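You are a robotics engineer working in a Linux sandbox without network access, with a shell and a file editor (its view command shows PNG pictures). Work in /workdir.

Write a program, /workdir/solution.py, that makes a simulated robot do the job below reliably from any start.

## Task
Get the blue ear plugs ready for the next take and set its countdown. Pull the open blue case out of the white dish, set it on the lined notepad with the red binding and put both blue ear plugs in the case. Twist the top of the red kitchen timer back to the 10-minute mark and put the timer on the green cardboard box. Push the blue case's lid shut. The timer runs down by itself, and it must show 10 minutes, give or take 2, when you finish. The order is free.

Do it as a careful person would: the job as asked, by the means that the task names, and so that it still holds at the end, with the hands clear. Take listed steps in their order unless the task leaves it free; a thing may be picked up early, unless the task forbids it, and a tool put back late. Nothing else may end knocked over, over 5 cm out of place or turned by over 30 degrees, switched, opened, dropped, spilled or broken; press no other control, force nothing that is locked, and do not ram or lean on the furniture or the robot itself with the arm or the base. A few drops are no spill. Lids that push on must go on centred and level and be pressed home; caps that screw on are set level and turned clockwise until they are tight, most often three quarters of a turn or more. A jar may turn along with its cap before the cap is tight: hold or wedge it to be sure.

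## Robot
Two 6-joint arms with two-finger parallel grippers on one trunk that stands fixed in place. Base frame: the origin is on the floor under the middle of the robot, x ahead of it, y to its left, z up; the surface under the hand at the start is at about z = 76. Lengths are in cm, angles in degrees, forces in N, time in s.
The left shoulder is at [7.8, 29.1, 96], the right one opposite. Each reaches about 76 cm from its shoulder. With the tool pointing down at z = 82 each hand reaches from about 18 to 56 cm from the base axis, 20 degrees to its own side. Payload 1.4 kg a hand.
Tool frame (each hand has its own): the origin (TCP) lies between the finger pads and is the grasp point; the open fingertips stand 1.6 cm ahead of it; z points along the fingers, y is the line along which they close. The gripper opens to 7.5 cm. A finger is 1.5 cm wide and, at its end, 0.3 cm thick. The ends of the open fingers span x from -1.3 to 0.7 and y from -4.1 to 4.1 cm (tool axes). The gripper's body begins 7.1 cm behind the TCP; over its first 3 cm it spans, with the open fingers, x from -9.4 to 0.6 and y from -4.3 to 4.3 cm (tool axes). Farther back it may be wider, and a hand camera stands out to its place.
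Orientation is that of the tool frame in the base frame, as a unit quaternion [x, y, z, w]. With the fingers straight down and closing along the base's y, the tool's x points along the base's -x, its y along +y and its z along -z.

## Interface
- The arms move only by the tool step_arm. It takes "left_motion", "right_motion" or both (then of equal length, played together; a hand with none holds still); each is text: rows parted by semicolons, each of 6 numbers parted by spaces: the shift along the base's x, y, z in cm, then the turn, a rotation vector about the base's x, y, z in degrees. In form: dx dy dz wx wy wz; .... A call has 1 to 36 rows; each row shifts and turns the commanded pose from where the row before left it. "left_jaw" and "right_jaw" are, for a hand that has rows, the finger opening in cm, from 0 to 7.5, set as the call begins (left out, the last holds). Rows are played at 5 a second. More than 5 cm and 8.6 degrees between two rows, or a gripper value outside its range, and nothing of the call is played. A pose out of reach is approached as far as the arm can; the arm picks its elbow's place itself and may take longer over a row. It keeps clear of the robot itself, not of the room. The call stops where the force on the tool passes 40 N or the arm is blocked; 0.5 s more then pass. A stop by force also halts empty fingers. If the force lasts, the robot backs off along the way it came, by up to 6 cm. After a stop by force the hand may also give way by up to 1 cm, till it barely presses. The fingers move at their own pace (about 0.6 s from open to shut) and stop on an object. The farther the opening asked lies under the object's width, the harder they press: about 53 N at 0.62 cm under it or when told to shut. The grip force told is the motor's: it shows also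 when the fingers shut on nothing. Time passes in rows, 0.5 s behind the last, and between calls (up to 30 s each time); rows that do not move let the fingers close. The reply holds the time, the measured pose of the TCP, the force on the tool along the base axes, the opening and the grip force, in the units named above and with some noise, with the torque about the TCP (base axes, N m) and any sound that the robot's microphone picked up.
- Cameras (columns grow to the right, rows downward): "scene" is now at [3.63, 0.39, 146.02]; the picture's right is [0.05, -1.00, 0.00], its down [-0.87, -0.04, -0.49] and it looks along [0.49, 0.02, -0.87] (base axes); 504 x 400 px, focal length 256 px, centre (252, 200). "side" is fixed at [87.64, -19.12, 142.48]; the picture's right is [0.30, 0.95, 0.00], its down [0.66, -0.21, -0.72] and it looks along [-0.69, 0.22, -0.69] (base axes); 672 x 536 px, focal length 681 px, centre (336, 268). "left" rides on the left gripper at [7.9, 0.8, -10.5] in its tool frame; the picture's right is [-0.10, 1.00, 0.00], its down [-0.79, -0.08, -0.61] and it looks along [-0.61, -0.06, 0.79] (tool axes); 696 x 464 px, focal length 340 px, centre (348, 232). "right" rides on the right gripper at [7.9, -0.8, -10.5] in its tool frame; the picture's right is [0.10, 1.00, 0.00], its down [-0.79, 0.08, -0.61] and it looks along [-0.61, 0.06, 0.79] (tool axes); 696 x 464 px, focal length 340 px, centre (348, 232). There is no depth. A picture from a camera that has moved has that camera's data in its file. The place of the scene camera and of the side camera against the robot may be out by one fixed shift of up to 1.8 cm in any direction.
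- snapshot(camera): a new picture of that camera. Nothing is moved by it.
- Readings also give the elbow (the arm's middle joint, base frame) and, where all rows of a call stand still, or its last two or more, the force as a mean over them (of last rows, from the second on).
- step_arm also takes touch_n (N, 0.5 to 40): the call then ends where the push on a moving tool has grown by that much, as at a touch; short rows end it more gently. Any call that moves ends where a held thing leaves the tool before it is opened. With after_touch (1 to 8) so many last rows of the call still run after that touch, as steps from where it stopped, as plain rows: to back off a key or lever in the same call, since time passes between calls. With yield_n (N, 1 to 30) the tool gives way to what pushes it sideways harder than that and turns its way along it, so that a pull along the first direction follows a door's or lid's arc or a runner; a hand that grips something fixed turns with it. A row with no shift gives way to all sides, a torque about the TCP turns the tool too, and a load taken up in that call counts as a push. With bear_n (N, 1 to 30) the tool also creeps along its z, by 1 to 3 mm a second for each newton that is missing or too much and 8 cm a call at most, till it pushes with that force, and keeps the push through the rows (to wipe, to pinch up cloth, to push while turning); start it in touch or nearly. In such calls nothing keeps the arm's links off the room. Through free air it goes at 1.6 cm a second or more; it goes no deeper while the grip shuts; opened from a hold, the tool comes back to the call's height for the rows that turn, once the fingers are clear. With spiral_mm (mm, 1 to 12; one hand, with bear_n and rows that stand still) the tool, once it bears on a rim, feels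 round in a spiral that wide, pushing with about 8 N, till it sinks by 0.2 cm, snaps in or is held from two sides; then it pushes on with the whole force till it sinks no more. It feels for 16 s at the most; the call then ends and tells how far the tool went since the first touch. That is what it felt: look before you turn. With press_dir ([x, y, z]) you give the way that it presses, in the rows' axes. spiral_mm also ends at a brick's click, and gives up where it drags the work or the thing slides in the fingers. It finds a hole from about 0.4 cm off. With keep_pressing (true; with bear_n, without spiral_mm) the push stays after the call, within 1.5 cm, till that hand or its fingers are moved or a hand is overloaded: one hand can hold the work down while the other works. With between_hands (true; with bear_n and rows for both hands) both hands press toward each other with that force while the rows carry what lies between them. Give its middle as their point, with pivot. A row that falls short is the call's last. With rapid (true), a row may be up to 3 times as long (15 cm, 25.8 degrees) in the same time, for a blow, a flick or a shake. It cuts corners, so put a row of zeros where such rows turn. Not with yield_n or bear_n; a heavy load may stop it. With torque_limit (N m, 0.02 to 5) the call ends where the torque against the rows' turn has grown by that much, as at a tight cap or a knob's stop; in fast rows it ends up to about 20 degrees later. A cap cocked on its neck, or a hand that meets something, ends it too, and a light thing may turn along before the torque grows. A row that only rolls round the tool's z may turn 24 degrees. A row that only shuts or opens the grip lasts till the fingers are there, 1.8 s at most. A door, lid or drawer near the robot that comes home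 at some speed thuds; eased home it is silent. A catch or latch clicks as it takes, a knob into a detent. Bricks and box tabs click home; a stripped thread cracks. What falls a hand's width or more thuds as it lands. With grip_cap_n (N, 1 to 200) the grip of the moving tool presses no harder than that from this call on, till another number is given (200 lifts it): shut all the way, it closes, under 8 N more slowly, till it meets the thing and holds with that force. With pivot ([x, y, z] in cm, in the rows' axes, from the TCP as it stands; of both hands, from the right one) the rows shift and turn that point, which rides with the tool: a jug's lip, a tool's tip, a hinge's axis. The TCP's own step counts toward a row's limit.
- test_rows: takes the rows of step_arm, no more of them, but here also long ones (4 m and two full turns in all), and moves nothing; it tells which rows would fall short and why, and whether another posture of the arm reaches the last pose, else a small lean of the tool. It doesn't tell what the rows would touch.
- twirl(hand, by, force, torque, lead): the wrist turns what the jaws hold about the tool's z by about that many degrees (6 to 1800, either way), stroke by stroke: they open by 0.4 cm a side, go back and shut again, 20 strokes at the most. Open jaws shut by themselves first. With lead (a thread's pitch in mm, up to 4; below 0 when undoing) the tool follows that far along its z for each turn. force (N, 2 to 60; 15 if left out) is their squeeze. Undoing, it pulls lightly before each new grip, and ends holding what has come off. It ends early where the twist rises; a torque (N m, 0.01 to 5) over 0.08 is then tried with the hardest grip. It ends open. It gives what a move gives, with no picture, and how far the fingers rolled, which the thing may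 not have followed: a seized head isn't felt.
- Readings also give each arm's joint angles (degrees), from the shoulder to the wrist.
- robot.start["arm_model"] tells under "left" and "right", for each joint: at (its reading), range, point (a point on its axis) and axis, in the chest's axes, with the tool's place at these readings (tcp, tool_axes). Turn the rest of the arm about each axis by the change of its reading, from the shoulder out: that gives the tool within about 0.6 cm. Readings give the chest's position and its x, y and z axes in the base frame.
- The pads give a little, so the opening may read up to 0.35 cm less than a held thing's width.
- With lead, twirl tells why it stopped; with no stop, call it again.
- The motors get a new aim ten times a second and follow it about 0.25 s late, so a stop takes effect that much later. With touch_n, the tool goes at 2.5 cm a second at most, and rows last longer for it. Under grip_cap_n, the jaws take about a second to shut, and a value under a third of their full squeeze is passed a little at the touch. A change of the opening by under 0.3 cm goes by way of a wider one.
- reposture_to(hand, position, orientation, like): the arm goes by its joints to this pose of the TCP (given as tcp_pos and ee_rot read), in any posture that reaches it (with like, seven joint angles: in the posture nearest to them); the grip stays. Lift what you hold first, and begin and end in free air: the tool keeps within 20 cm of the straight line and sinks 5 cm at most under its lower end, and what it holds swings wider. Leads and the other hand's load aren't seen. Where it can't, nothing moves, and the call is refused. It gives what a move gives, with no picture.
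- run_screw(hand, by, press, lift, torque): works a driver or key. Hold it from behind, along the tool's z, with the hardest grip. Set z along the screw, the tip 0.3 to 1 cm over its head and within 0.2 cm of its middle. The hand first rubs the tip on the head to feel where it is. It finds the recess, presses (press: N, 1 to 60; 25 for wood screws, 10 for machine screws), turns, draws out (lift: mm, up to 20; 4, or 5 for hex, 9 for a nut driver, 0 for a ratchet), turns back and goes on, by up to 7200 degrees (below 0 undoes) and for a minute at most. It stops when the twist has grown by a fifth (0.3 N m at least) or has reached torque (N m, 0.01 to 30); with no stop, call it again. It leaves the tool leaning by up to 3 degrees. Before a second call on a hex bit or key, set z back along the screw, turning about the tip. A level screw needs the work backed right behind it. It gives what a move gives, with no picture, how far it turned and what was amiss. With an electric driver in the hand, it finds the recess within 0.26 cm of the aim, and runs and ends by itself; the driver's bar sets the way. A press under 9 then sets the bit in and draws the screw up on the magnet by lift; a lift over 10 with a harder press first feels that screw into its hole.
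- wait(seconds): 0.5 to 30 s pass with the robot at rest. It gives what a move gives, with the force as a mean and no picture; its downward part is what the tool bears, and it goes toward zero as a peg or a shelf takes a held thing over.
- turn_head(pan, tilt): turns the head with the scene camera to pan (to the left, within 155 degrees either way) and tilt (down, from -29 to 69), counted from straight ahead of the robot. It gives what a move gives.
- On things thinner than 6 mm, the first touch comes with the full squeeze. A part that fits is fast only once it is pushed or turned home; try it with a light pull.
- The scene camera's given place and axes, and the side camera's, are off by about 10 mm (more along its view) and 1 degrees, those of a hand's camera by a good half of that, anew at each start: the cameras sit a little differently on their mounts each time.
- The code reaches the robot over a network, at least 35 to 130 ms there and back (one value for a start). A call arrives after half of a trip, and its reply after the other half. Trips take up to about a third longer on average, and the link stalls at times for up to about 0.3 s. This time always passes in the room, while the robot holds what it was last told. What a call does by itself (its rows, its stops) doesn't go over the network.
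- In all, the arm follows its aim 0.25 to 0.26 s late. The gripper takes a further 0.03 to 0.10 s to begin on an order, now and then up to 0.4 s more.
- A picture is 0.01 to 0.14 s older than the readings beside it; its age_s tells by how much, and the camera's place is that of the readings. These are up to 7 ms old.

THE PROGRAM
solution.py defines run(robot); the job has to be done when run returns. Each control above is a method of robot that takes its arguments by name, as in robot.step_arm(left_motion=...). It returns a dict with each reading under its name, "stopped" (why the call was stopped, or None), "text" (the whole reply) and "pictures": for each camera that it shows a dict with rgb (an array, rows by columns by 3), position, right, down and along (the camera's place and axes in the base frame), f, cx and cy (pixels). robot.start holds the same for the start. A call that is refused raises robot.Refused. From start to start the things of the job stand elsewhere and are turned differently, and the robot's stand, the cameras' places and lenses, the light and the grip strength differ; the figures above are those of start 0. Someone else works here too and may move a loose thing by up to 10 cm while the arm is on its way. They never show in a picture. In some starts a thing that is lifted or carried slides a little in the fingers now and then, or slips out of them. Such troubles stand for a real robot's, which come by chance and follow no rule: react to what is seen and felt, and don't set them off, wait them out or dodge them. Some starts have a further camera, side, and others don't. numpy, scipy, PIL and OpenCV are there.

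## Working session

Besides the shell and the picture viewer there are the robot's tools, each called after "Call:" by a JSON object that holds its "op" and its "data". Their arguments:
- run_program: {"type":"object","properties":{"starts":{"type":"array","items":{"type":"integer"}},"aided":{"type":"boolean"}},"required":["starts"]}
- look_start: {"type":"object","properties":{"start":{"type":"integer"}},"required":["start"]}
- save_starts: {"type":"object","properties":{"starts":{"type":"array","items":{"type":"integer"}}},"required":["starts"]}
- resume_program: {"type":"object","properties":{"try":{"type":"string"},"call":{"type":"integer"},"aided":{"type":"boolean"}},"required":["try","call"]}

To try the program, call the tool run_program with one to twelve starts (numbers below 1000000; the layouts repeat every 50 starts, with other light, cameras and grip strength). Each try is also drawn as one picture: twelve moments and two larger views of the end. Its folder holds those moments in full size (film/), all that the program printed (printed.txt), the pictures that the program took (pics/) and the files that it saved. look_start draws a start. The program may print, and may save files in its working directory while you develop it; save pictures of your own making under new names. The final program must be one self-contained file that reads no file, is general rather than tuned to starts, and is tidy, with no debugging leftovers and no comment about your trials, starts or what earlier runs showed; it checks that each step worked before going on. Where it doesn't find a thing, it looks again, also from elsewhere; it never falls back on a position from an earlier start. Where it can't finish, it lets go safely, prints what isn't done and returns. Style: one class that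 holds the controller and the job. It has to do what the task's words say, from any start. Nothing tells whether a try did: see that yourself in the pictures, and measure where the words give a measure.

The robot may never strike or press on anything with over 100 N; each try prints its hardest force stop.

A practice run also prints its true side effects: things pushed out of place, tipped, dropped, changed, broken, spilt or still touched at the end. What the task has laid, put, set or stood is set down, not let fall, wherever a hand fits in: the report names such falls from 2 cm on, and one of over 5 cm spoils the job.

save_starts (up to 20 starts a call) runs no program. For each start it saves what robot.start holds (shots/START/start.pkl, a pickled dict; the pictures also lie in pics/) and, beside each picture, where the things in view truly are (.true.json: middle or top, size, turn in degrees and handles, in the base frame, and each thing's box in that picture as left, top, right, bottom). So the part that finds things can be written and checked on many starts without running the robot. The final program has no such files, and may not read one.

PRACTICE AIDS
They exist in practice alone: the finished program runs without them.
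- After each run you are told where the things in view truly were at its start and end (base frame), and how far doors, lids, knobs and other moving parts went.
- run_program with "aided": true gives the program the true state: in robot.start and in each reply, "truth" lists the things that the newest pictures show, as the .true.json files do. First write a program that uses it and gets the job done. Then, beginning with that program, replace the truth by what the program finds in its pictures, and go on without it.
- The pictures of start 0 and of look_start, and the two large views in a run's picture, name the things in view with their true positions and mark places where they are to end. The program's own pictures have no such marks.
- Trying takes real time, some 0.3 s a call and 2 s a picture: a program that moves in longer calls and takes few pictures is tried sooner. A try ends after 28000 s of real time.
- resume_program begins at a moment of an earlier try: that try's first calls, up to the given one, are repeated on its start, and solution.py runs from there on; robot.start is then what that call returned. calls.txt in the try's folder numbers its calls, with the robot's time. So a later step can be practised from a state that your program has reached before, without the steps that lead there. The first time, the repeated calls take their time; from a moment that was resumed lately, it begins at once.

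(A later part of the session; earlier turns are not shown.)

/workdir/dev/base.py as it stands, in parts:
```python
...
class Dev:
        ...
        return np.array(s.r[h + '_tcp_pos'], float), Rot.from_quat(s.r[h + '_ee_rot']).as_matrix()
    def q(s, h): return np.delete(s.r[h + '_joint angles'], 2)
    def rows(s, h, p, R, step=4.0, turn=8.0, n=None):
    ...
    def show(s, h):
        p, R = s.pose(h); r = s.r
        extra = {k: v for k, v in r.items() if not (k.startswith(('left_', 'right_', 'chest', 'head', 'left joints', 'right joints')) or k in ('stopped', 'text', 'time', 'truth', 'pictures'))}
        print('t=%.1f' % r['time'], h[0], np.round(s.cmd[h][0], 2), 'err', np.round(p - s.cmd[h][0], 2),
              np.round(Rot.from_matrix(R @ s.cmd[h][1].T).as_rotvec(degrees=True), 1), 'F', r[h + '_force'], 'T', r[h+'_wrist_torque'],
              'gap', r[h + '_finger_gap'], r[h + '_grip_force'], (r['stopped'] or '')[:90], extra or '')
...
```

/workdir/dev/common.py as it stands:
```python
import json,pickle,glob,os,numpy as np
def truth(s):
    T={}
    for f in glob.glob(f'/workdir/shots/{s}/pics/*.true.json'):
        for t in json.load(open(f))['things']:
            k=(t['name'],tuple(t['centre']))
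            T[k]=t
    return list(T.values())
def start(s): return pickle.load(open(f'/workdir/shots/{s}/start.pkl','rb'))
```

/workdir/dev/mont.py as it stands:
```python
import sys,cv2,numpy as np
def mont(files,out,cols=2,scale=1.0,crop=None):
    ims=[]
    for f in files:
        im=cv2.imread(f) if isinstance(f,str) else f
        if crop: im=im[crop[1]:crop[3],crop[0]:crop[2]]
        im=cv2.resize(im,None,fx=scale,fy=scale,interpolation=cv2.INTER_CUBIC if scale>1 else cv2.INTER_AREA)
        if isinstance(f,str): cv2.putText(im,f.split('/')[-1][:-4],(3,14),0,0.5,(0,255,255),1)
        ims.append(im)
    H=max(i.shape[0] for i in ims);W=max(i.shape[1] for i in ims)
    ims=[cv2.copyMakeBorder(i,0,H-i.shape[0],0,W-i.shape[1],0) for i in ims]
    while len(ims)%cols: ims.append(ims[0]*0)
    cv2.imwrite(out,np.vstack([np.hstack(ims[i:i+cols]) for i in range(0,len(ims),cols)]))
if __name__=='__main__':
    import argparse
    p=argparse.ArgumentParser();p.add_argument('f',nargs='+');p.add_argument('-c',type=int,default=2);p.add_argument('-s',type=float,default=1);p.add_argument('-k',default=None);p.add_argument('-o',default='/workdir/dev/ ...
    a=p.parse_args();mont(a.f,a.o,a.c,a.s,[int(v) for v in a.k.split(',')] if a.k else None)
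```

Call:
{"op": "run_program", "data": {"starts": [1,25], "aided": true}}

```text
start 1: the program ran to its end; ended at 171 s after 138 calls; force stops 0; side effects: none; picture: runs/004_start1/film.png
truly, at the start (base frame, cm): ear plug case middle [55.0, 9.0, 77.6], turned -90.0 degrees; test log pad middle [38.7, 2.8, 76.3], turned 9.0 degrees; two-flange ear plug middle [33.9, 13.7, 76.6], turned -7.0 degrees; two-flange ear plug middle [26.4, 4.1, 76.6], turned 50.0 degrees; dial middle [41.0, -15.0, 80.8], turned to 104.2 degrees (shut 0.0, open 355.0); kitchen timer middle [41.0, -15.0, 77.7], turned -90.0 degrees; large ear plug box middle [58.6, -7.1, 77.3], turned 148.0 degrees; ear plug case lid middle [51.7, 9.0, 80.1], turned to 120.0 degrees (shut 0.0, open 170.0); drying dish middle [55.0, 9.0, 77.2], turned -90.0 degrees; table tripod middle [55.1, -42.8, 94.2], turned -90.0 degrees
truly, at the end (base frame, cm): ear plug case middle [55.0, 9.0, 77.6], turned -90.0 degrees; test log pad middle [38.7, 2.8, 76.3], turned 9.0 degrees; two-flange ear plug middle [33.9, 13.7, 76.6], turned -7.0 degrees; two-flange ear plug middle [26.4, 4.1, 76.6], turned 50.0 degrees; dial middle [41.0, -15.0, 80.8], turned to 87.1 degrees (shut 0.0, open 355.0); kitchen timer middle [41.0, -15.0, 77.7], turned -90.0 degrees; large ear plug box middle [58.6, -7.1, 77.3], turned 148.0 degrees; ear plug case lid middle [51.7, 9.0, 80.1], turned to 120.0 degrees (shut 0.0, open 170.0); drying dish middle [55.0, 9.0, 77.2], turned -90.0 degrees
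truly, parts that move: dial turns from 0 (shut) to 355 (open) degrees: 104.2 at the start, 87.1 to 104.2 on the way, 87.1 at the end; ear plug case lid turns from 0 (shut) to 170 (open) degrees: 120 at the start, 120 to 120 on the way, 120 at the end; right mouse button slides from 0 (shut) to 1 (open) mm: -0 at the start, -0 to -0 on the way, -0 at the end; mouse wheel turns from 0 (shut) to 360 (open) degrees: -0 at the start, -0 to -0 on the way, -0 at the end; left mouse button slides from 0 (shut) to 1 (open) mm: -0 at the start, -0 to -0 on the way, -0 at the end
[-0.05, -0.05, 0.01] gap 7.5 0.2  
t=121.6 r [36.31  0.26 94.68] err [ 0.04  0.09 -0.41] [-0.5  0.3 -0.2] F [0.0, 0.4, -0.7] T [-0.02, 0.02, -0.05] gap 7.5 0.1  
t=125.4 r [35.71  1.57 93.34] err [-0.03  0.03  0.27] [-0.1 -0.5  0.7] F [-4.2, -4.2, -1.3] T [-0.01, -0.03, 0.03] gap 7.5 0.0  
t=128.2 r [32.32  0.44 95.92] err [ 0.33 -0.11 -0.4 ] [-0.7  0.2 -0.5] F [3.5, 3.5, 1.2] T [-0.05, -0.03, -0.01] gap 7.5 0.1  
t=131.4 r [40.56  5.91 90.57] err [0.01 0.12 0.48] [ 0.6 -0.5 -0. ] F [-8.5, -7.6, -1.9] T [0.03, -0.08, -0.08] gap 7.5 0.0  
t=134.8 r [40.76 -4.07 89.28] err [ 0.17 -0.01 -0.45] [-0.5  0.4  0.5] F [4.0, 2.4, -0.4] T [-0.03, -0.01, 0.06] gap 7.5 0.0  
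t=137.6 r [38.34 -4.18 93.83] err [ 0.4   0.16 -0.23] [0.2 0.1 0. ] F [4.5, 1.2, 0.9] T [0.04, 0.02, 0.06] gap 7.5 0.0  
t=141.7 r [35.6   1.69 94.19] err [0.25 0.   0.23] [ 0.7  0.2 -0.6] F [-3.5, -3.6, -1.7] T [0.01, -0.01, -0.01] gap 7.5 0.0  
t=145.1 r [37.27  1.76 89.6 ] err [ 0.    0.23 -0.28] [-0.1  0.3  0.4] F [2.9, 2.8, 1.4] T [0.0, 0.05, 0.03] gap 7.5 0.0  
t=147.5 r [36.96 -2.62 92.09] err [ 0.23  0.22 -0.45] [-0.2  0.3 -0.4] F [2.5, 4.1, 0.8] T [-0.08, 0.03, -0.05] gap 7.5 0.0  
t=150.1 r [39.28 -2.96 95.67] err [0.15 0.02 0.23] [ 0.2 -0.6 -0.3] F [-4.8, -2.9, -2.0] T [-0.01, -0.05, -0.06] gap 7.5 0.1  
t=152.4 r [35.05  2.26 88.49] err [0.34 0.19 0.54] [ 0.7 -0.2  0.3] F [0.0, -1.6, 0.7] T [-0.01, 0.04, 0.04] gap 7.5 0.1  
t=154.8 r [40.58  1.5  90.04] err [ 0.05 -0.02  0.21] [ 0.1 -0.5 -0.5] F [-5.8, -3.4, -1.7] T [-0.03, 0.0, -0.01] gap 7.5 0.0  
t=157.8 r [ 35. -15.  90.] err [ 0.27  0.28 -0.29] [0.1 0.1 0.6] F [2.7, 2.8, 0.0] T [0.05, -0.05, 0.04] gap 7.5 0.0  
t=159.3 r [ 35. -15.  90.] err [ 0.26  0.25 -0.28] [0.1 0.2 0.2] F [3.0, 2.0, -0.3] T [-0.01, -0.02, 0.04] gap 4.99 0.0  
t=160.9 r [ 35. -15.  90.] err [ 0.22  0.19 -0.27] [0.  0.2 0.1] F [2.7, 1.8, 0.8] T [-0.02, -0.03, 0.05] gap 3.0 0.0  
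t=162.4 r [ 35. -15.  90.] err [ 0.18  0.18 -0.22] [0.1 0.2 0.1] F [4.3, 2.4, -0.4] T [-0.01, 0.01, 0.05] gap 1.2 0.1  
t=163.8 r [ 35. -15.  90.] err [ 0.08  0.17 -0.28] [0.1 0.2 0.1] F [3.4, 1.3, 0.2] T [0.01, 0.03, 0.01] gap 0.0 45.3  
t=165.6 r [ 35. -15.  90.] err [ 0.09  0.16 -0.27] [0.1 0.2 0. ] F [2.1, 1.8, -0.7] T [0.03, 0.0, 0.01] gap 7.5 0.0  
t=167.6 r [30. -3. 92.] err [0.11 0.01 0.08] [ 0.5 -0.1  0.3] F [-4.5, -4.1, -1.7] T [0.02, -0.06, 0.04] gap 0.0 41.1  
t=170.6 l [30.  9. 85.] err [0.07 0.   0.29] [-0.1 -0.2  0.5] F [0.9, -1.6, 1.6] T [0.09, 0.01, 0.05] gap 7.46 0.2

start 25: the program ran to its end; ended at 172 s after 138 calls; force stops 0; side effects: none; picture: runs/004_start25/film.png
truly, at the start (base frame, cm): ear plug case middle [50.0, 9.0, 77.6], turned -90.0 degrees; test log pad middle [35.1, 4.5, 76.3], turned -7.0 degrees; two-flange ear plug middle [21.8, 7.4, 76.6], turned -17.0 degrees; two-flange ear plug middle [25.5, 4.2, 76.6], turned 6.0 degrees; dial middle [36.0, -15.0, 80.8], turned to 104.2 degrees (shut 0.0, open 355.0); kitchen timer middle [36.0, -15.0, 77.7], turned -90.0 degrees; large ear plug box middle [56.2, -10.2, 77.3], turned 95.0 degrees; ear plug case lid middle [46.7, 9.0, 80.1], turned to 120.0 degrees (shut 0.0, open 170.0); drying dish middle [50.0, 9.0, 77.2], turned -90.0 degrees; table tripod middle [50.1, -42.8, 94.2], turned -90.0 degrees
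truly, at the end (base frame, cm): ear plug case middle [50.0, 9.0, 77.6], turned -90.0 degrees; test log pad middle [35.1, 4.5, 76.3], turned -7.0 degrees; two-flange ear plug middle [21.8, 7.4, 76.6], turned -17.0 degrees; two-flange ear plug middle [25.5, 4.2, 76.6], turned 6.0 degrees; dial middle [36.0, -15.0, 80.8], turned to 87.0 degrees (shut 0.0, open 355.0); kitchen timer middle [36.0, -15.0, 77.7], turned -90.0 degrees; large ear plug box middle [56.2, -10.2, 77.3], turned 95.0 degrees; ear plug case lid middle [46.7, 9.0, 80.1], turned to 120.0 degrees (shut 0.0, open 170.0); drying dish middle [50.0, 9.0, 77.2], turned -90.0 degrees; right mouse button middle [64.8, -25.4, 78.5], slid to -0.0 (shut 0.0, open 0.1); mouse wheel middle [65.5, -26.6, 78.4], turned to -0.0 degrees (shut 0.0, open 360.0)
truly, parts that move: dial turns from 0 (shut) to 355 (open) degrees: 104.2 at the start, 87 to 104.2 on the way, 87 at the end; ear plug case lid turns from 0 (shut) to 170 (open) degrees: 120 at the start, 120 to 120 on the way, 120 at the end; right mouse button slides from 0 (shut) to 1 (open) mm: -0 at the start, -0 to -0 on the way, -0 at the end; mouse wheel turns from 0 (shut) to 360 (open) degrees: -0 at the start, -0 to -0 on the way, -0 at the end; laptop power button slides from 0 (shut) to 1 (open) mm: -0 at the start, -0 to -0 on the way, -0 at the end; left mouse button slides from 0 (shut) to 1 (open) mm: -0 at the start, -0 to -0 on the way, -0 at the end
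  
t=122.8 r [35.81  4.26 92.66] err [-0.12  0.18  0.46] [ 0.3 -0.6  0.1] F [-6.0, -5.8, -1.4] T [-0.04, -0.07, 0.02] gap 7.49 0.2  
t=124.4 r [31.94  7.9  91.88] err [-0.29  0.15 -0.76] [-0.6  1.   0.3] F [0.7, 1.4, -0.8] T [0.02, -0.02, 0.04] gap 7.49 0.1  
t=128.1 r [32.71  1.96 94.68] err [ 0.1   0.09 -0.31] [-0.6  0.5 -0.3] F [2.1, 4.0, 1.0] T [-0.03, 0.02, -0.04] gap 7.49 0.1  
t=131.9 r [32.11  3.27 93.34] err [-0.05 -0.05  0.24] [ 0.1 -0.5  0.4] F [-4.1, -4.1, -1.1] T [0.03, -0.03, 0.07] gap 7.49 0.0  
t=134.6 r [28.72  2.14 95.92] err [ 0.17 -0.06 -0.29] [-0.5  0.2 -0.5] F [2.3, 3.6, 1.0] T [0.01, -0.01, 0.0] gap 7.49 0.0  
t=137.6 r [36.96  7.61 90.57] err [0.03 0.1  0.39] [ 0.1 -0.6 -0.4] F [-4.6, -5.1, -1.9] T [0.01, -0.03, -0.03] gap 7.49 0.0  
t=140.9 r [37.16 -2.37 89.28] err [ 0.19 -0.09 -0.41] [-0.5  0.3  0.2] F [5.6, 3.2, -0.1] T [-0.06, -0.01, 0.03] gap 7.49 0.1  
t=143.6 r [34.74 -2.48 93.83] err [ 0.37  0.15 -0.01] [0.1 0.  0. ] F [3.3, 1.7, 0.1] T [-0.03, -0.04, 0.06] gap 7.49 0.1  
t=147.8 r [32.    3.39 94.19] err [0.19 0.04 0.12] [ 0.5  0.3 -0.6] F [-1.5, -3.2, -1.1] T [0.07, 0.03, -0.02] gap 7.49 0.0  
t=151.1 r [33.67  3.46 89.6 ] err [ 0.11  0.12 -0.46] [-0.2  0.4  0.5] F [3.0, 3.8, 1.0] T [0.0, 0.01, 0.06] gap 7.49 0.1  
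t=153.4 r [33.36 -0.92 92.09] err [ 0.24  0.04 -0.29] [-0.6  0.5 -0.4] F [3.1, 2.7, -0.5] T [-0.03, -0.02, -0.05] gap 7.49 0.1  
t=156.0 r [35.68 -1.26 95.67] err [0.18 0.06 0.14] [ 0.2 -0.3 -0.5] F [-2.3, -1.7, -1.3] T [0.01, -0.01, -0.1] gap 7.49 0.1  
t=158.9 r [ 35. -15.  90.] err [ 0.1   0.06 -0.11] [-0.1  0.7  0.5] F [3.3, 1.8, 0.0] T [-0.03, 0.03, 0.02] gap 7.49 0.0  
t=160.3 r [ 35. -15.  90.] err [ 0.08  0.09 -0.1 ] [-0.2  0.7  0.2] F [3.1, 0.9, -1.0] T [-0.01, 0.05, 0.04] gap 4.99 0.1  
t=161.9 r [ 35. -15.  90.] err [ 0.09  0.08 -0.1 ] [-0.2  0.6  0.1] F [4.4, 1.7, 0.3] T [0.02, 0.0, 0.02] gap 3.0 0.1  
t=163.4 r [ 35. -15.  90.] err [ 0.11  0.06 -0.09] [-0.1  0.6  0. ] F [3.4, 1.4, -0.4] T [-0.04, 0.03, 0.04] gap 1.2 0.0  
t=164.9 r [ 35. -15.  90.] err [ 0.09  0.09 -0.09] [-0.1  0.6  0.1] F [3.3, 0.6, -0.1] T [-0.01, 0.02, 0.04] gap 0.0 38.7  
t=166.8 r [ 35. -15.  90.] err [ 0.    0.07 -0.11] [-0.2  0.7 -0.1] F [2.3, 0.7, -0.7] T [-0.02, 0.05, 0.01] gap 7.46 0.0  
t=168.8 r [30. -3. 92.] err [-0.06 -0.03 -0.03] [0.5 0.2 0.1] F [-3.8, -3.4, -2.1] T [0.07, -0.01, 0.1] gap 0.0 36.8  
t=171.8 l [30.  9. 85.] err [ 0.49 -0.05  0.57] [ 0.1 -0.5  0.6] F [0.2, 1.1, 1.8] T [0.02, 0.0, 0.04] gap 7.49 0.0
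```

```bash
cd /workdir/runs/004_start1; sed -n 24,46p printed.txt | cut -c1-110; ls pics | tail -8; python3 /workdir/dev/mont.py $(ls pics/*_left.png | tail -1) $(ls pics/*_side.png | tail -1) $(ls pics/*_left.png | sed -n 3p) $(ls pics/*_right.png | sed -n 5p)
```

```text
t=67.6 l [35. 15. 90.] err [-0.07 -0.05 -0.2 ] [ 0.3  0.3 -0.6] F [2.5, -2.7, 0.7] T [0.06, -0.02, -0.03] gap 
t=68.7 l [35. 15. 90.] err [-0.07 -0.05 -0.2 ] [ 0.3  0.3 -0.6] F [4.1, -2.0, -0.3] T [0.04, -0.01, -0.05] gap
t=69.8 l [35. 15. 90.] err [-0.07 -0.05 -0.2 ] [ 0.3  0.3 -0.6] F [3.4, -2.8, 0.4] T [0.05, 0.0, -0.01] gap 7.
t=70.7 l [35.15 15.   90.  ] err [-0.21 -0.05 -0.2 ] [ 0.3  0.3 -0.6] F [1.8, -2.1, -0.6] T [0.05, 0.0, -0.01]
t=71.5 l [35.3 15.  90. ] err [-0.31  0.02 -0.23] [ 0.3  0.3 -0.5] F [-3.1, 0.3, -0.5] T [0.05, -0.03, -0.05] 
t=72.3 l [35.45 15.   90.  ] err [-0.24  0.   -0.05] [ 0.2  0.2 -0.3] F [-7.2, 2.5, -2.0] T [0.01, -0.11, -0.0
t=73.2 l [35.3 15.  90. ] err [ 0.04 -0.09  0.08] [ 0.1 -0.2 -0.2] F [0.3, -0.3, 0.2] T [0.05, -0.02, -0.02] g
t=74.0 l [35.15 15.   90.  ] err [ 0.08 -0.07  0.  ] [ 0.2  0.  -0.2] F [1.8, -0.4, 0.9] T [0.07, -0.01, -0.01
t=74.8 l [35. 15. 90.] err [-0.05  0.03 -0.17] [ 0.3  0.5 -0.2] F [3.6, -1.4, 0.1] T [0.05, 0.04, -0.01] gap 7
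t=75.7 l [35.   15.15 90.  ] err [-0.08 -0.06 -0.22] [ 0.3  0.6 -0.1] F [3.1, -1.9, 0.4] T [0.11, 0.03, 0.0] g
t=76.5 l [35.  15.3 90. ] err [-0.12 -0.16 -0.27] [ 0.3  0.6 -0.1] F [4.1, -2.5, 1.1] T [0.06, 0.0, 0.02] gap 
t=77.3 l [35.   15.45 90.  ] err [-0.05 -0.18 -0.32] [0.5 0.6 0.1] F [3.7, -1.8, 0.0] T [0.04, -0.01, 0.01] ga
t=78.2 l [35.  15.3 90. ] err [-0.09 -0.04 -0.32] [0.5 0.7 0. ] F [-0.9, -0.2, -1.0] T [0.06, 0.0, -0.01] gap 
t=79.0 l [35.   15.15 90.  ] err [-0.14  0.04 -0.32] [ 0.5  0.7 -0.1] F [-0.4, 1.4, -1.4] T [0.03, -0.03, -0.0
t=79.8 l [35. 15. 90.] err [-0.15  0.13 -0.32] [ 0.5  0.7 -0.1] F [0.0, 0.0, -1.3] T [0.02, 0.05, -0.07] gap 7
t=80.7 l [35.   15.   90.15] err [-0.16  0.15 -0.45] [ 0.5  0.7 -0.1] F [-0.1, -0.6, -1.6] T [0.05, -0.03, 0.0
t=81.5 l [35.  15.  90.3] err [-0.17  0.15 -0.51] [ 0.5  0.7 -0.1] F [-0.4, -0.2, -1.8] T [0.07, -0.03, -0.02]
t=82.3 l [35.   15.   90.45] err [-0.17  0.13 -0.56] [ 0.5  0.8 -0.1] F [-0.6, 1.0, -2.1] T [-0.02, -0.05, -0.
t=83.2 l [35.  15.  90.3] err [-0.14  0.11 -0.43] [ 0.6  0.7 -0.1] F [0.4, 0.4, -1.0] T [0.05, -0.05, -0.03] g
t=84.0 l [35.   15.   90.15] err [-0.13  0.1  -0.28] [ 0.6  0.7 -0.1] F [0.8, 0.3, -0.9] T [0.02, 0.0, 0.0] ga
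t=84.8 l [35. 15. 90.] err [ 0.    0.07 -0.17] [0.3 0.3 0. ] F [2.6, -2.2, -0.5] T [0.05, 0.02, -0.04] gap 7.5
t=86.3 l [35. 15. 90.] err [-0.04  0.02 -0.18] [ 0.3  0.3 -0.1] F [4.2, -0.8, 1.2] T [0.02, 0.01, -0.02] gap 4
t=87.8 l [35. 15. 90.] err [-0.04  0.02 -0.18] [ 0.3  0.3 -0.1] F [1.9, -0.5, -0.5] T [0.03, 0.02, 0.02] gap 3
157_right.json
157_right.png
160_left.json
160_left.png
161_side.json
161_side.png
162_scene.json
162_scene.png
```

View /workdir/dev/m.png

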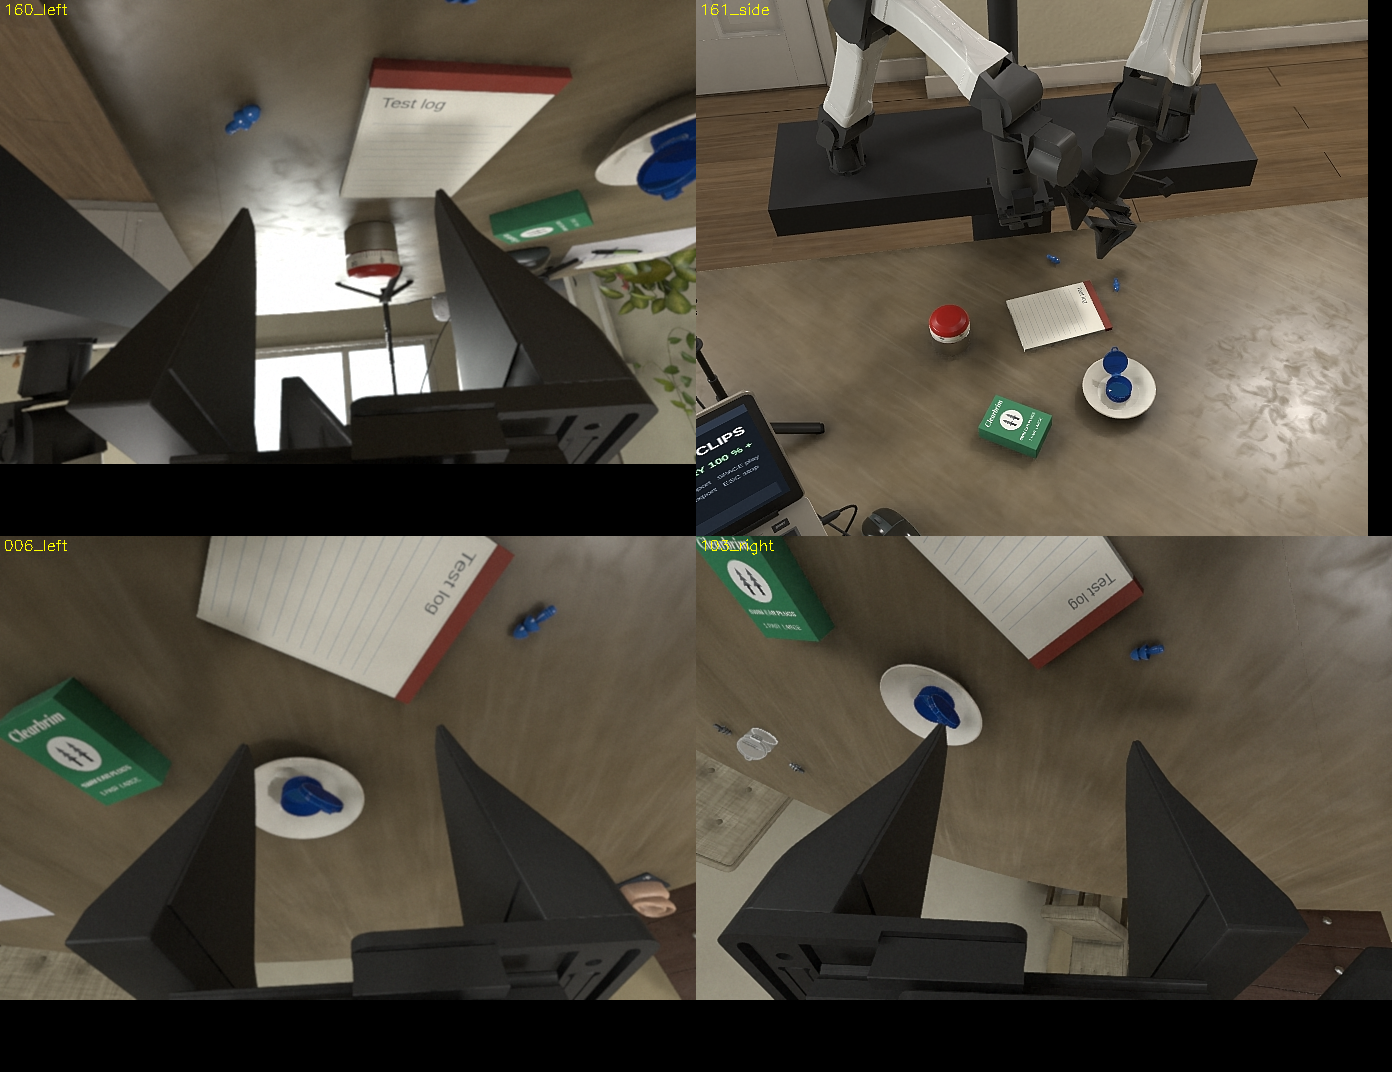

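```bash
cd /workdir/dev; cat > col.py <<'E'
from common import *
import cv2
# colour statistics in true boxes
import collections
S=collections.defaultdict(list)
for s in range(40):
    d=start(s)
    for c in ('left','right','scene'):
        im=cv2.GaussianBlur(d['pictures'][c]['rgb'],(0,0),0.8); hsv=cv2.cvtColor(im,cv2.COLOR_RGB2HSV_FULL).astype(float); hsv[...,0]*=360/256
        for t in json.load(open(f'/workdir/shots/{s}/pics/000_{c}.true.json'))['things']:
            if 'box' not in t: continue
            l,u,r,b=t['box']; P=hsv[max(u,0):b,max(l,0):r].reshape(-1,3); Q=im[max(u,0):b,max(l,0):r].reshape(-1,3)
            n=t['name']; H,Sa,V=P.T
            if len(P)<10: continue
            if n in('two-flange ear plug','ear plug case'): m=(H>180)&(H<270)&(Sa>100)
            elif n=='dial': m=((H<20)|(H>330))&(Sa>120)
            elif n=='large ear plug box': m=(H>110)&(H<185)&(Sa>90)
            elif n=='test log pad':
                m=((H<16)|(H>330))&(Sa>120)
                if m.sum()>15: S['binding',c=='scene'].append(np.r_[(np.median((H[m]+60)%360))-60,np.median(P[m,1:],0),np.median(Q[m],0)])
                m=V>np.percentile(V,75)
            elif n=='drying dish': m=V>np.percentile(V,75)
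            else: continue
            if m.sum()>15: S[n,c=='scene'].append(np.r_[(np.median((H[m]+60)%360))-60,np.median(P[m,1:],0),np.median(Q[m],0)])
        if c!='scene':
            P=hsv[20:150,250:450].reshape(-1,3);S['table',False].append(np.r_[np.median(P,0),np.median(im[20:150,250:450].reshape(-1,3),0)])
            P=hsv[435:460,250:450].reshape(-1,3);S['grip',False].append(np.r_[np.median(P,0),np.median(im[435:460,250:450].reshape(-1,3),0)])
for k,v in sorted(S.items()): print(k,len(v),*[np.round(np.percentile(v,q,axis=0)).astype(int) for q in (2,50,98)])
ims=[]
for s in range(4,24):
    im=start(s)['pictures']['left' if s%2 else 'right']['rgb'][:,:,::-1].copy(); cv2.putText(im,str(s),(5,35),0,1.2,(0,255,255),2); ims.append(im)
from mont import mont
mont(ims,'m.png',4,0.6)
E
python3 col.py
```

```text
('binding', False) 78 [  4 129  90  90  42  35] [  8 151 111 111  54  45] [ 10 164 155 155  78  66]
('binding', True) 36 [  7 127  77  77  42  35] [ 11 137  93  93  52  42] [ 14 153 144 144  82  71]
('dial', False) 72 [  1 170 101 101  26  22] [  3 198 142 142  38  31] [  6 211 201 201  52  47]
('dial', True) 33 [  1 142  91  91  27  22] [  3 184 124 124  36  33] [  7 204 179 179  52  46]
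('drying dish', False) 68 [ 28   3 100 100  93  81] [ 49  18 195 194 190 184] [202  49 251 251 248 236]
('drying dish', True) 39 [ 27   4 166 166 164 156] [ 39  19 193 193 187 180] [135  43 242 242 235 223]
('ear plug case', False) 50 [218 150  68  13  31  68] [221 196  87  21  44  87] [225 212 113  36  58 113]
('ear plug case', True) 38 [215 161  73  21  44  73] [218 181  92  27  53  92] [219 192 128  39  74 128]
('grip', False) 80 [13  5 28 27 27 26] [60 16 54 52 52 51] [240  75 119 119 106  85]
('large ear plug box', False) 62 [133 111  43  22  43  30] [145 130 106  51 106  75] [153 140 143  70 143 103]
('large ear plug box', True) 23 [134 103  61  35  61  46] [143 112  96  52  96  67] [150 123 141  75 141 107]
('table', False) 80 [29 33 77 77 69 55] [37 66 96 96 86 71] [ 58  92 144 137 137 128]
('test log pad', False) 78 [ 18   4 174 170 170 158] [ 49  17 206 204 200 190] [199  53 252 252 249 244]
('test log pad', True) 39 [ 31   4 159 157 156 146] [ 42  20 194 194 190 177] [133  45 251 251 246 234]
('two-flange ear plug', False) 129 [214 138  61  22  39  61] [217 159 103  38  64 103] [219 176 160  60 102 160]
```

View /workdir/dev/m.png

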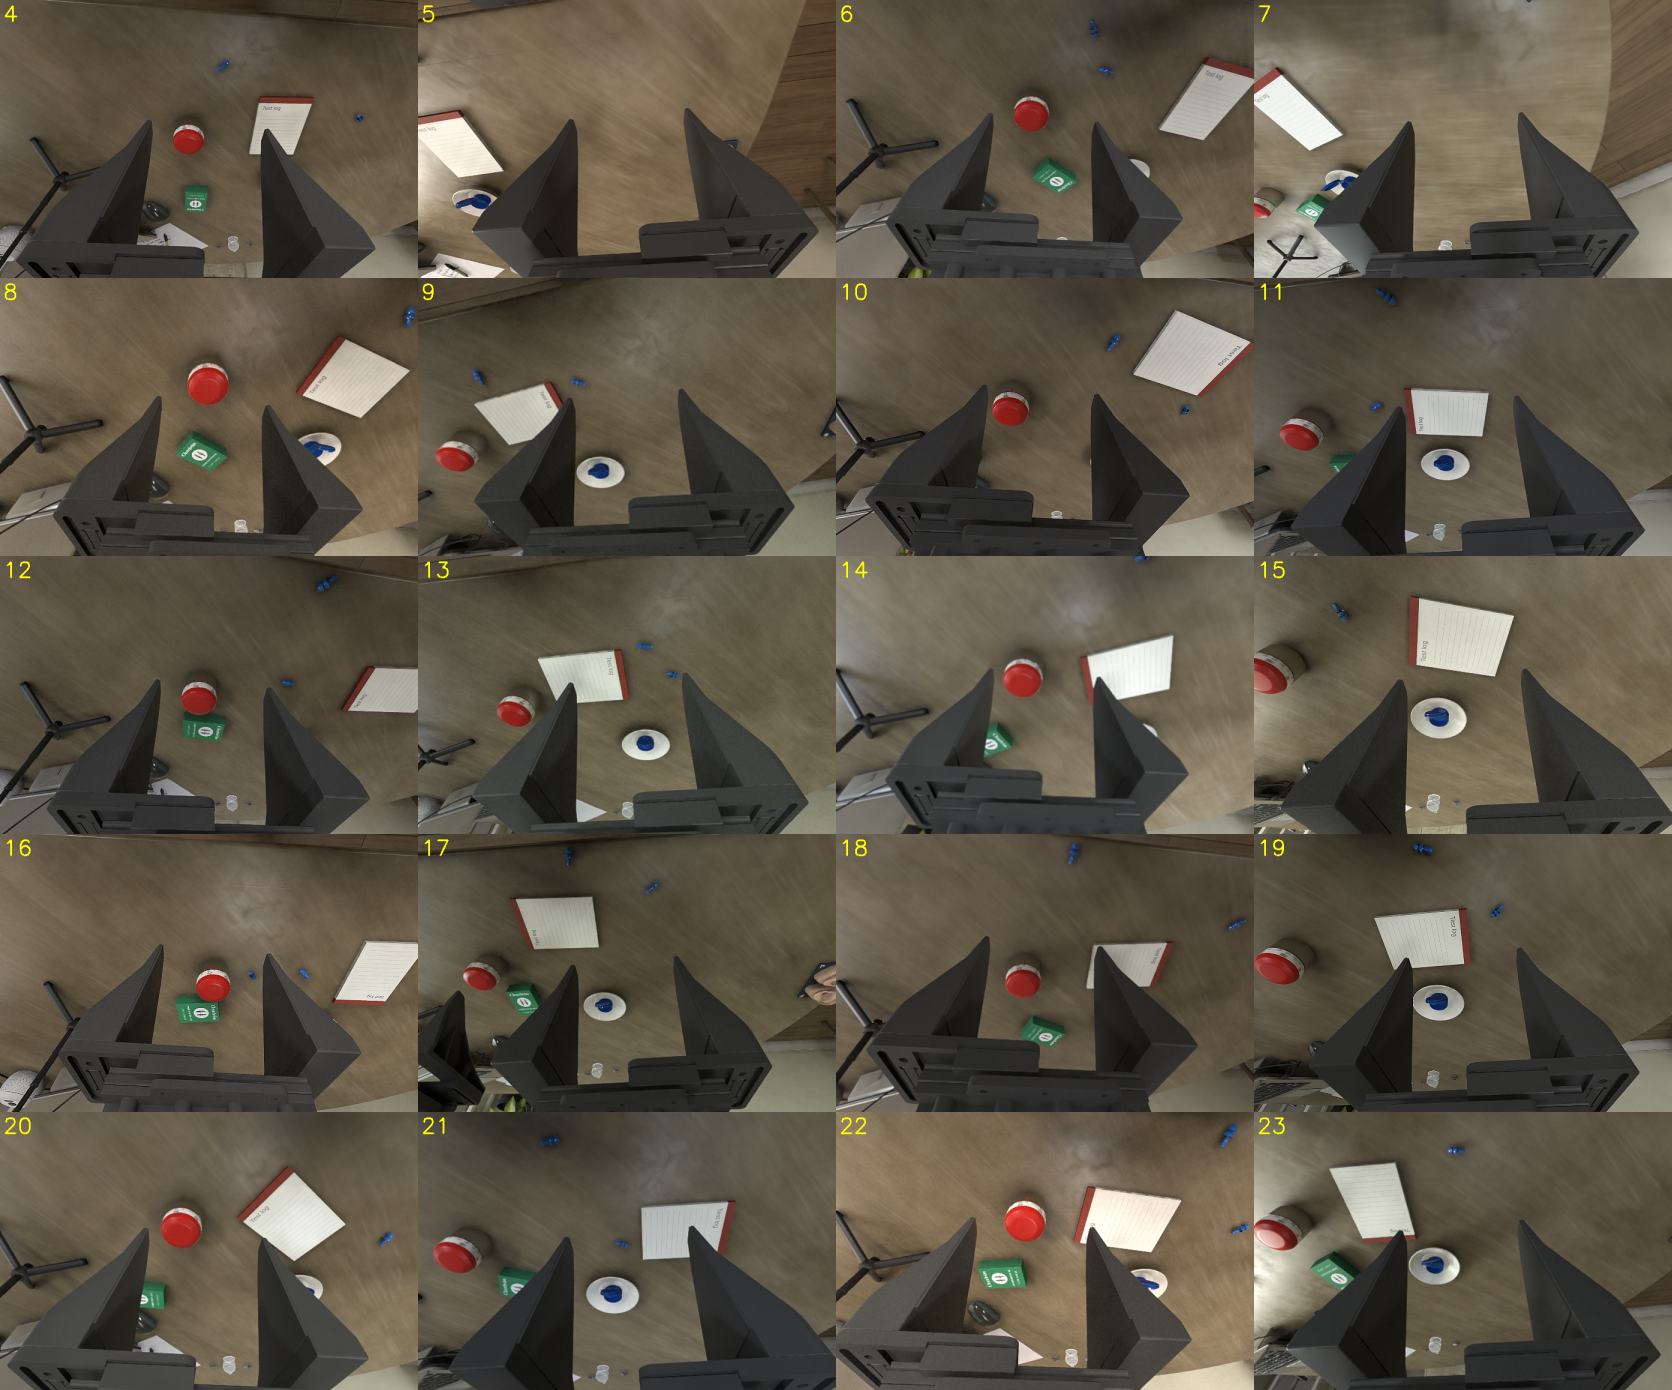

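```bash
cd /workdir/dev; cat > v0.py <<'E'
import numpy as np, cv2, pickle
from scipy.spatial.transform import Rotation as Rot
from scipy.optimize import least_squares
from scipy.ndimage import map_coordinates, gaussian_filter1d
from types import SimpleNamespace as NS
from kin import *
np.set_printoptions(precision=2,suppress=True,linewidth=200)
def view(pic):
    R=Rot.from_matrix(np.array([pic['right'],pic['down'],pic['along']]).T).as_matrix()
    im=cv2.GaussianBlur(pic['rgb'].astype(np.float32),(0,0),0.8)
    return NS(p=np.array(pic['position'],float),R=R,f=pic['f'],c=np.array([pic['cx'],pic['cy']])-0.5,im=im,hsv=cv2.cvtColor(im,cv2.COLOR_RGB2HSV),rgb=pic['rgb'])
def project(v,P,p=None,R=None):
    Q=(np.asarray(P)-(v.p if p is None else p))@(v.R if R is None else R)
    return v.f*Q[...,:2]/np.maximum(Q[...,2:],0.5)+v.c
def ray(v,uv):
    uv=np.asarray(uv,float); d=np.concatenate([(uv-v.c)/v.f,np.ones(uv.shape[:-1]+(1,))],-1)@v.R.T
    return d/np.linalg.norm(d,axis=-1,keepdims=True)
def on_level(v,uv,z):
    d=ray(v,uv); return v.p+d*((z-v.p[2])/d[...,2:])
def mask(v,col):
    H,S,V=np.moveaxis(v.hsv,-1,0)
    if col=='blue': return (H>195)&(H<250)&(S>0.33)&(V>30)
    if col=='red': return ((H<13)|(H>340))&(S>0.5)&(V>45)
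    if col=='green': return (H>115)&(H<180)&(S>0.28)&(V>20)
    if col=='white': return (S<0.22)&(V>1.45*np.median(V[:200]))
    if col=='pad': return mask(v,'white')|mask(v,'red')
W={'blue':[-1,0,1],'red':[1,-1,0],'green':[-1,1,0],'white':[0,0,1],'pad':[0,0,1]}
def blobs(m,amin=15,close=3):
    m=cv2.morphologyEx(m.astype(np.uint8),cv2.MORPH_CLOSE,np.ones((close,close),np.uint8))
    cs,_=cv2.findContours(m,cv2.RETR_EXTERNAL,cv2.CHAIN_APPROX_NONE)
    return [c[:,0].astype(float) for c in cs if cv2.contourArea(c)>=amin]
def cen(c):
    M=cv2.moments(c.astype(np.float32)); return np.array([M['m10'],M['m01']])/M['m00']
def sample(a,uv): return map_coordinates(a,[uv[...,1],uv[...,0]],order=1,mode='nearest')
def edge(v,c,col,gmin=4):
    sc=v.im@np.array(W[col],np.float32)
    c=gaussian_filter1d(c,1.5,axis=0,mode='wrap'); t=np.roll(c,-1,0)-np.roll(c,1,0)
    n=np.c_[-t[:,1],t[:,0]]; n/=np.linalg.norm(n,axis=1)[:,None]+1e-9
    o=np.arange(-3,3.6,0.25)
    pr=sample(sc,c[:,None]+n[:,None]*o[:,None]); g=-gaussian_filter1d(pr,2,axis=1,order=1,mode='nearest')*4
    k=g.argmax(1); e=c+n*o[k][:,None]
    h,w=sc.shape
    ok=(k>1)&(k<len(o)-2)&(g.max(1)>gmin)&(e>3).all(1)&(e<[w-4,h-4]).all(1)
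    if hasattr(v,'grip'): ok&=sample(v.grip,e)<0.5
    return e[ok]
def hull_dist(pts,poly):
    h=poly[cv2.convexHull(poly.astype(np.float32),returnPoints=False)[:,0]]
    t=np.roll(h,-1,0)-h; n=np.c_[t[:,1],-t[:,0]]; n/=np.linalg.norm(n,axis=1)[:,None]+1e-12
    return (pts@n.T-(n*h).sum(1)).max(1)
def sdist(v,pts,parts,p=None,R=None): return np.min([hull_dist(pts,project(v,P,p,R)) for P in parts],0)
A=np.linspace(0,2*np.pi,40,endpoint=False)
def lathe(prof): return np.vstack([np.c_[r*np.cos(A),r*np.sin(A),np.full(len(A),z)] for r,z in prof])
def cuboid(a,b,h): return np.array([[x*a/2,y*b/2,z] for x in(-1,1) for y in(-1,1) for z in(0,h)])
def rz(a):
    c,s=np.cos(np.radians(a)),np.sin(np.radians(a)); return np.array([[c,-s,0],[s,c,0],[0,0,1]])
def put(parts,p,yaw): R=rz(yaw); return [P@R.T+p for P in parts]
def draw(v,im,parts,p=None,R=None,col=(0,255,255),k=1,o=(0,0)):
    for P in parts:
        cv2.polylines(im,[cv2.convexHull(np.round((((project(v,P,p,R)-o)+0.5)*k-0.5)*16).astype(np.int32))],True,col,1,cv2.LINE_AA,4)
E
cat > cal1.py <<'E'
from v0 import *; from common import *; import sys
from mont import mont
run=sys.argv[1]; s=int(run.split('start')[1])%50
L=pickle.load(open(f'../runs/{run}/log.pkl','rb')); T=truth(s)
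objs=[]
for t in T:
    c=np.array(t['centre']); n=t['name']; c0=np.r_[c[:2],76]
    if n=='test log pad': objs.append(NS(col='pad',parts=[cuboid(10.5,14.8,0.68)],p=c0,yaw=t['yaw'],n=n))
    if n=='large ear plug box': objs.append(NS(col='green',parts=[cuboid(6,9,2.6)],p=c0,yaw=t['yaw'],n=n))
    if n=='drying dish': objs.append(NS(col='white',parts=[lathe([(5.5,2.3),(3,0)])],p=c0,yaw=0,n=n))
    if n=='kitchen timer': objs.append(NS(col='red',parts=[lathe([(3.1,4.9),(3.1,5.2),(2.75,5.9),(2,6.2)])],p=c0,yaw=0,n=n))
out={};ims=[]
for h in ('left','right'):
    E=[e for e in L if e['cam']==h and e['tag']=='cal']; V=[view(e['pic']) for e in E]
    mx=np.percentile([v.hsv[...,2] for v in V],70,axis=0); sat=np.median([v.hsv[...,1] for v in V],axis=0)
    g=cv2.morphologyEx(((mx<75)|(sat<0.12)).astype(np.uint8),cv2.MORPH_OPEN,np.ones((3,3))); g[:160]=0
    g=cv2.dilate(g,np.ones((9,9))).astype(np.float32)
    out[h]=[]
    for e,v in zip(E,V):
        v.grip=g; obs=[]
        for i,o in enumerate(objs):
            P=put(o.parts,o.p,o.yaw); hull=cv2.convexHull(project(v,P[0]).astype(np.float32))
            m=np.zeros(g.shape,np.uint8); cv2.fillPoly(m,[hull.astype(np.int32)],1); m[g>0]=0
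            best=(0.25,None)
            for b in blobs(mask(v,o.col),100,5):
                k=np.zeros(g.shape,np.uint8); cv2.fillPoly(k,[b.astype(np.int32)],1)
                iou=(k&m).sum()/max(1,(k|m).sum())
                if iou>best[0]: best=(iou,b)
            if best[1] is not None:
                pts=edge(v,best[1],o.col)
                if len(pts)>30: obs.append((i,pts[::max(1,len(pts)//120)]))
        if len(obs)<2: continue
        def res(x):
            R=Rot.from_rotvec(x[3:],degrees=True).as_matrix()@v.R
            return np.concatenate([sdist(v,pts,put(objs[i].parts,objs[i].p,objs[i].yaw),v.p+x[:3],R) for i,pts in obs]+[x*0.3])
        x=least_squares(res,np.zeros(6),loss='soft_l1',f_scale=3).x; x=least_squares(res,x,loss='cauchy',f_scale=0.7).x
        q=np.delete(e['r'][h+'_joint angles'],2)
        print(h,len(obs),'q',q.round(),'d',x,'res %.2f'%np.median(abs(res(x))))
        out[h].append(NS(q=q,p=v.p,R=v.R,f=v.f,c=v.c,obs=obs,x=x,r=e['r']))
        im=v.rgb[:,:,::-1].copy()
        for i,pts in obs:
            draw(v,im,put(objs[i].parts,objs[i].p,objs[i].yaw),v.p+x[:3],Rot.from_rotvec(x[3:],degrees=True).as_matrix()@v.R)
            for u in pts.round().astype(int): im[u[1],u[0]]=(255,0,255)
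        ims.append(im)
pickle.dump((out,objs),open(f'cal_{run}.pkl','wb')); mont(ims[::8][:4],'m.png',2)
E
python3 cal1.py 004_start1
```

```text
left 4 q [ 37.  -6. 123.  34.  87.  13.] d [-0.13  0.26 -1.06  1.34 -0.94  0.8 ] res 0.42
left 3 q [34. 43. 66. 70. 97. 74.] d [ 0.13  0.45 -0.7   1.24  0.59 -0.19] res 0.22
left 4 q [ 35.  16. 102.  45.  76. -23.] d [ 0.04 -0.28 -0.59  1.59 -0.73  0.75] res 0.27
left 4 q [ 45.  31.  82.  62.  95. -39.] d [-0.    0.13 -0.82  0.8  -1.28  0.12] res 0.45
left 2 q [ 37.  35.  78.  66.  79. -80.] d [ 0.11 -0.17 -0.55  0.58 -0.37 -0.4 ] res 0.42
left 4 q [ 29.   7. 107.  51.  72. -63.] d [-0.25 -0.02 -0.7   0.63 -1.08  0.15] res 0.53
left 4 q [ 44.   6. 103.  52.  88. -36.] d [-0.03 -0.12 -0.78  1.03 -1.2   0.49] res 0.51
left 4 q [33. 43. 68. 68. 86. 46.] d [ 0.06 -0.   -0.89  2.13 -0.22 -0.11] res 0.35
left 4 q [ 33.  40.  59.  80.  75. -71.] d [-0.26 -0.3  -0.46  0.95 -1.07  0.09] res 0.36
left 4 q [30. 51. 45. 84. 84. 44.] d [-0.03  0.3  -1.03  1.17 -0.42 -0.39] res 0.26
left 4 q [ 52.  26.  90.  52. 111.  43.] d [ 0.03  0.28 -1.28  1.5  -1.19  0.87] res 0.77
left 4 q [39. 19. 98. 48. 90. 51.] d [-0.23  0.55 -1.1   1.28 -0.61  0.07] res 0.57
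left 4 q [ 41.  13. 100.  45.  90.  16.] d [ 0.3   0.39 -0.48  1.61 -0.14  0.16] res 0.43
left 3 q [ 41.  16.  92.  68.  98. 108.] d [ 0.21  0.54 -0.67  1.41  0.93  0.24] res 0.40
left 4 q [ 41.  19.  98.  50. 102.  40.] d [-0.13  0.42 -0.99  1.2  -0.74  0.39] res 0.59
left 4 q [ 33.  11. 113.  30.  73. -46.] d [-0.05 -0.24 -0.59  0.85 -0.64  0.58] res 0.55
left 3 q [ 29.  51.  45.  79.  73. -21.] d [-0.01 -0.13 -0.6   1.21 -0.83 -0.04] res 0.30
left 4 q [42. 16. 92. 61. 93. 66.] d [ 0.15  0.81 -0.9   1.33 -0.02 -0.16] res 0.51
left 3 q [ 28.  23.  93.  51.  69. -25.] d [-0.05 -0.48 -0.47  1.72 -0.5   0.65] res 0.30
left 4 q [ 44.  46.  55.  78.  92. -55.] d [-0.25 -0.29 -0.61  1.34 -1.49  0.29] res 0.27
left 4 q [ 22.  27.  83.  68.  62. -87.] d [-0.3  -0.13 -0.39  0.63 -0.69  0.3 ] res 0.38
left 3 q [ 50.  21.  91.  64.  94. -69.] d [-0.1  -0.29 -0.73  1.05 -1.03  0.21] res 0.31
right 4 q [29. 46. 52. 81. 81. 47.] d [-0.57 -0.11 -0.47  2.76 -2.01  1.37] res 0.31
right 3 q [ 55.  33.  78.  64. 109.  45.] d [-1.08  0.42 -0.61  2.42 -0.03  1.59] res 0.34
right 3 q [43. 38. 58. 84. 97. 74.] d [-0.78  0.11 -0.03  3.22 -0.61  1.69] res 0.34
right 2 q [ 56.  42.  58.  68. 105.   5.] d [-0.41 -0.22 -0.22  3.08  0.64  2.34] res 0.22
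right 2 q [ 57.  36.  81.  46. 100.  -1.] d [-0.52  0.34  0.61  1.89  1.38  1.97] res 0.20
right 2 q [ 48.   0. 118.  33.  92.  -5.] d [-0.72 -0.85  0.45  3.74 -0.62  3.62] res 0.29
right 3 q [ 48.  39.  63.  71. 101.  66.] d [-1.    0.65 -0.69  1.79 -0.83  1.99] res 0.38
right 4 q [34. 52. 53. 78. 82. 37.] d [-0.71  0.18 -0.7   2.79 -1.62  1.42] res 0.65
right 4 q [48. 32. 82. 53. 98. 66.] d [-0.85  0.06 -0.21  2.62 -0.77  2.14] res 0.36
right 2 q [47. 47. 51. 80. 94. 81.] d [-0.95 -0.12  0.08  3.66 -0.5   1.9 ] res 0.22
right 3 q [ 46.  23.  86.  48.  87. -16.] d [-0.16  0.49 -0.02  2.18 -0.69  2.74] res 0.20
right 3 q [ 45.  42.  56.  84. 100.  80.] d [-0.73  0.1   0.06  3.34 -0.19  1.64] res 0.28
right 4 q [ 50.  28.  75.  66. 101.  30.] d [-0.8   0.57 -0.44  2.24 -0.47  1.61] res 0.42
right 2 q [ 49.  54.  41.  73.  90. -38.] d [-0.63  0.46 -0.83  2.86 -0.79  2.06] res 0.17
right 4 q [30. 39. 74. 58. 79. 25.] d [-0.53  0.34 -0.48  2.08 -2.02  1.71] res 0.38
right 4 q [32. 19. 94. 52. 88. 89.] d [-0.58 -0.19  0.32  2.76 -1.65  1.9 ] res 0.26
right 2 q [ 48.  41.  57.  74.  90. -12.] d [-0.29  0.14 -0.61  3.26 -0.28  1.89] res 0.15
right 4 q [42. 43. 64. 70. 95. 65.] d [-0.88 -0.08 -0.32  3.32 -1.02  1.98] res 0.42
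right 4 q [41. 22. 93. 43. 94. 20.] d [-0.41  0.62 -0.08  1.94 -0.99  1.96] res 0.30
right 2 q [ 40.  33.  65.  69.  87. -27.] d [-0.41  0.99 -0.44  1.78 -1.27  1.82] res 0.25
right 2 q [ 54.  28.  92.  38. 112.  18.] d [-0.84  0.39  0.92  2.42  1.24  2.11] res 0.21
right 2 q [ 39.  43.  63.  61.  73. -27.] d [-0.36  0.57 -0.48  2.4  -1.82  2.2 ] res 0.15
```

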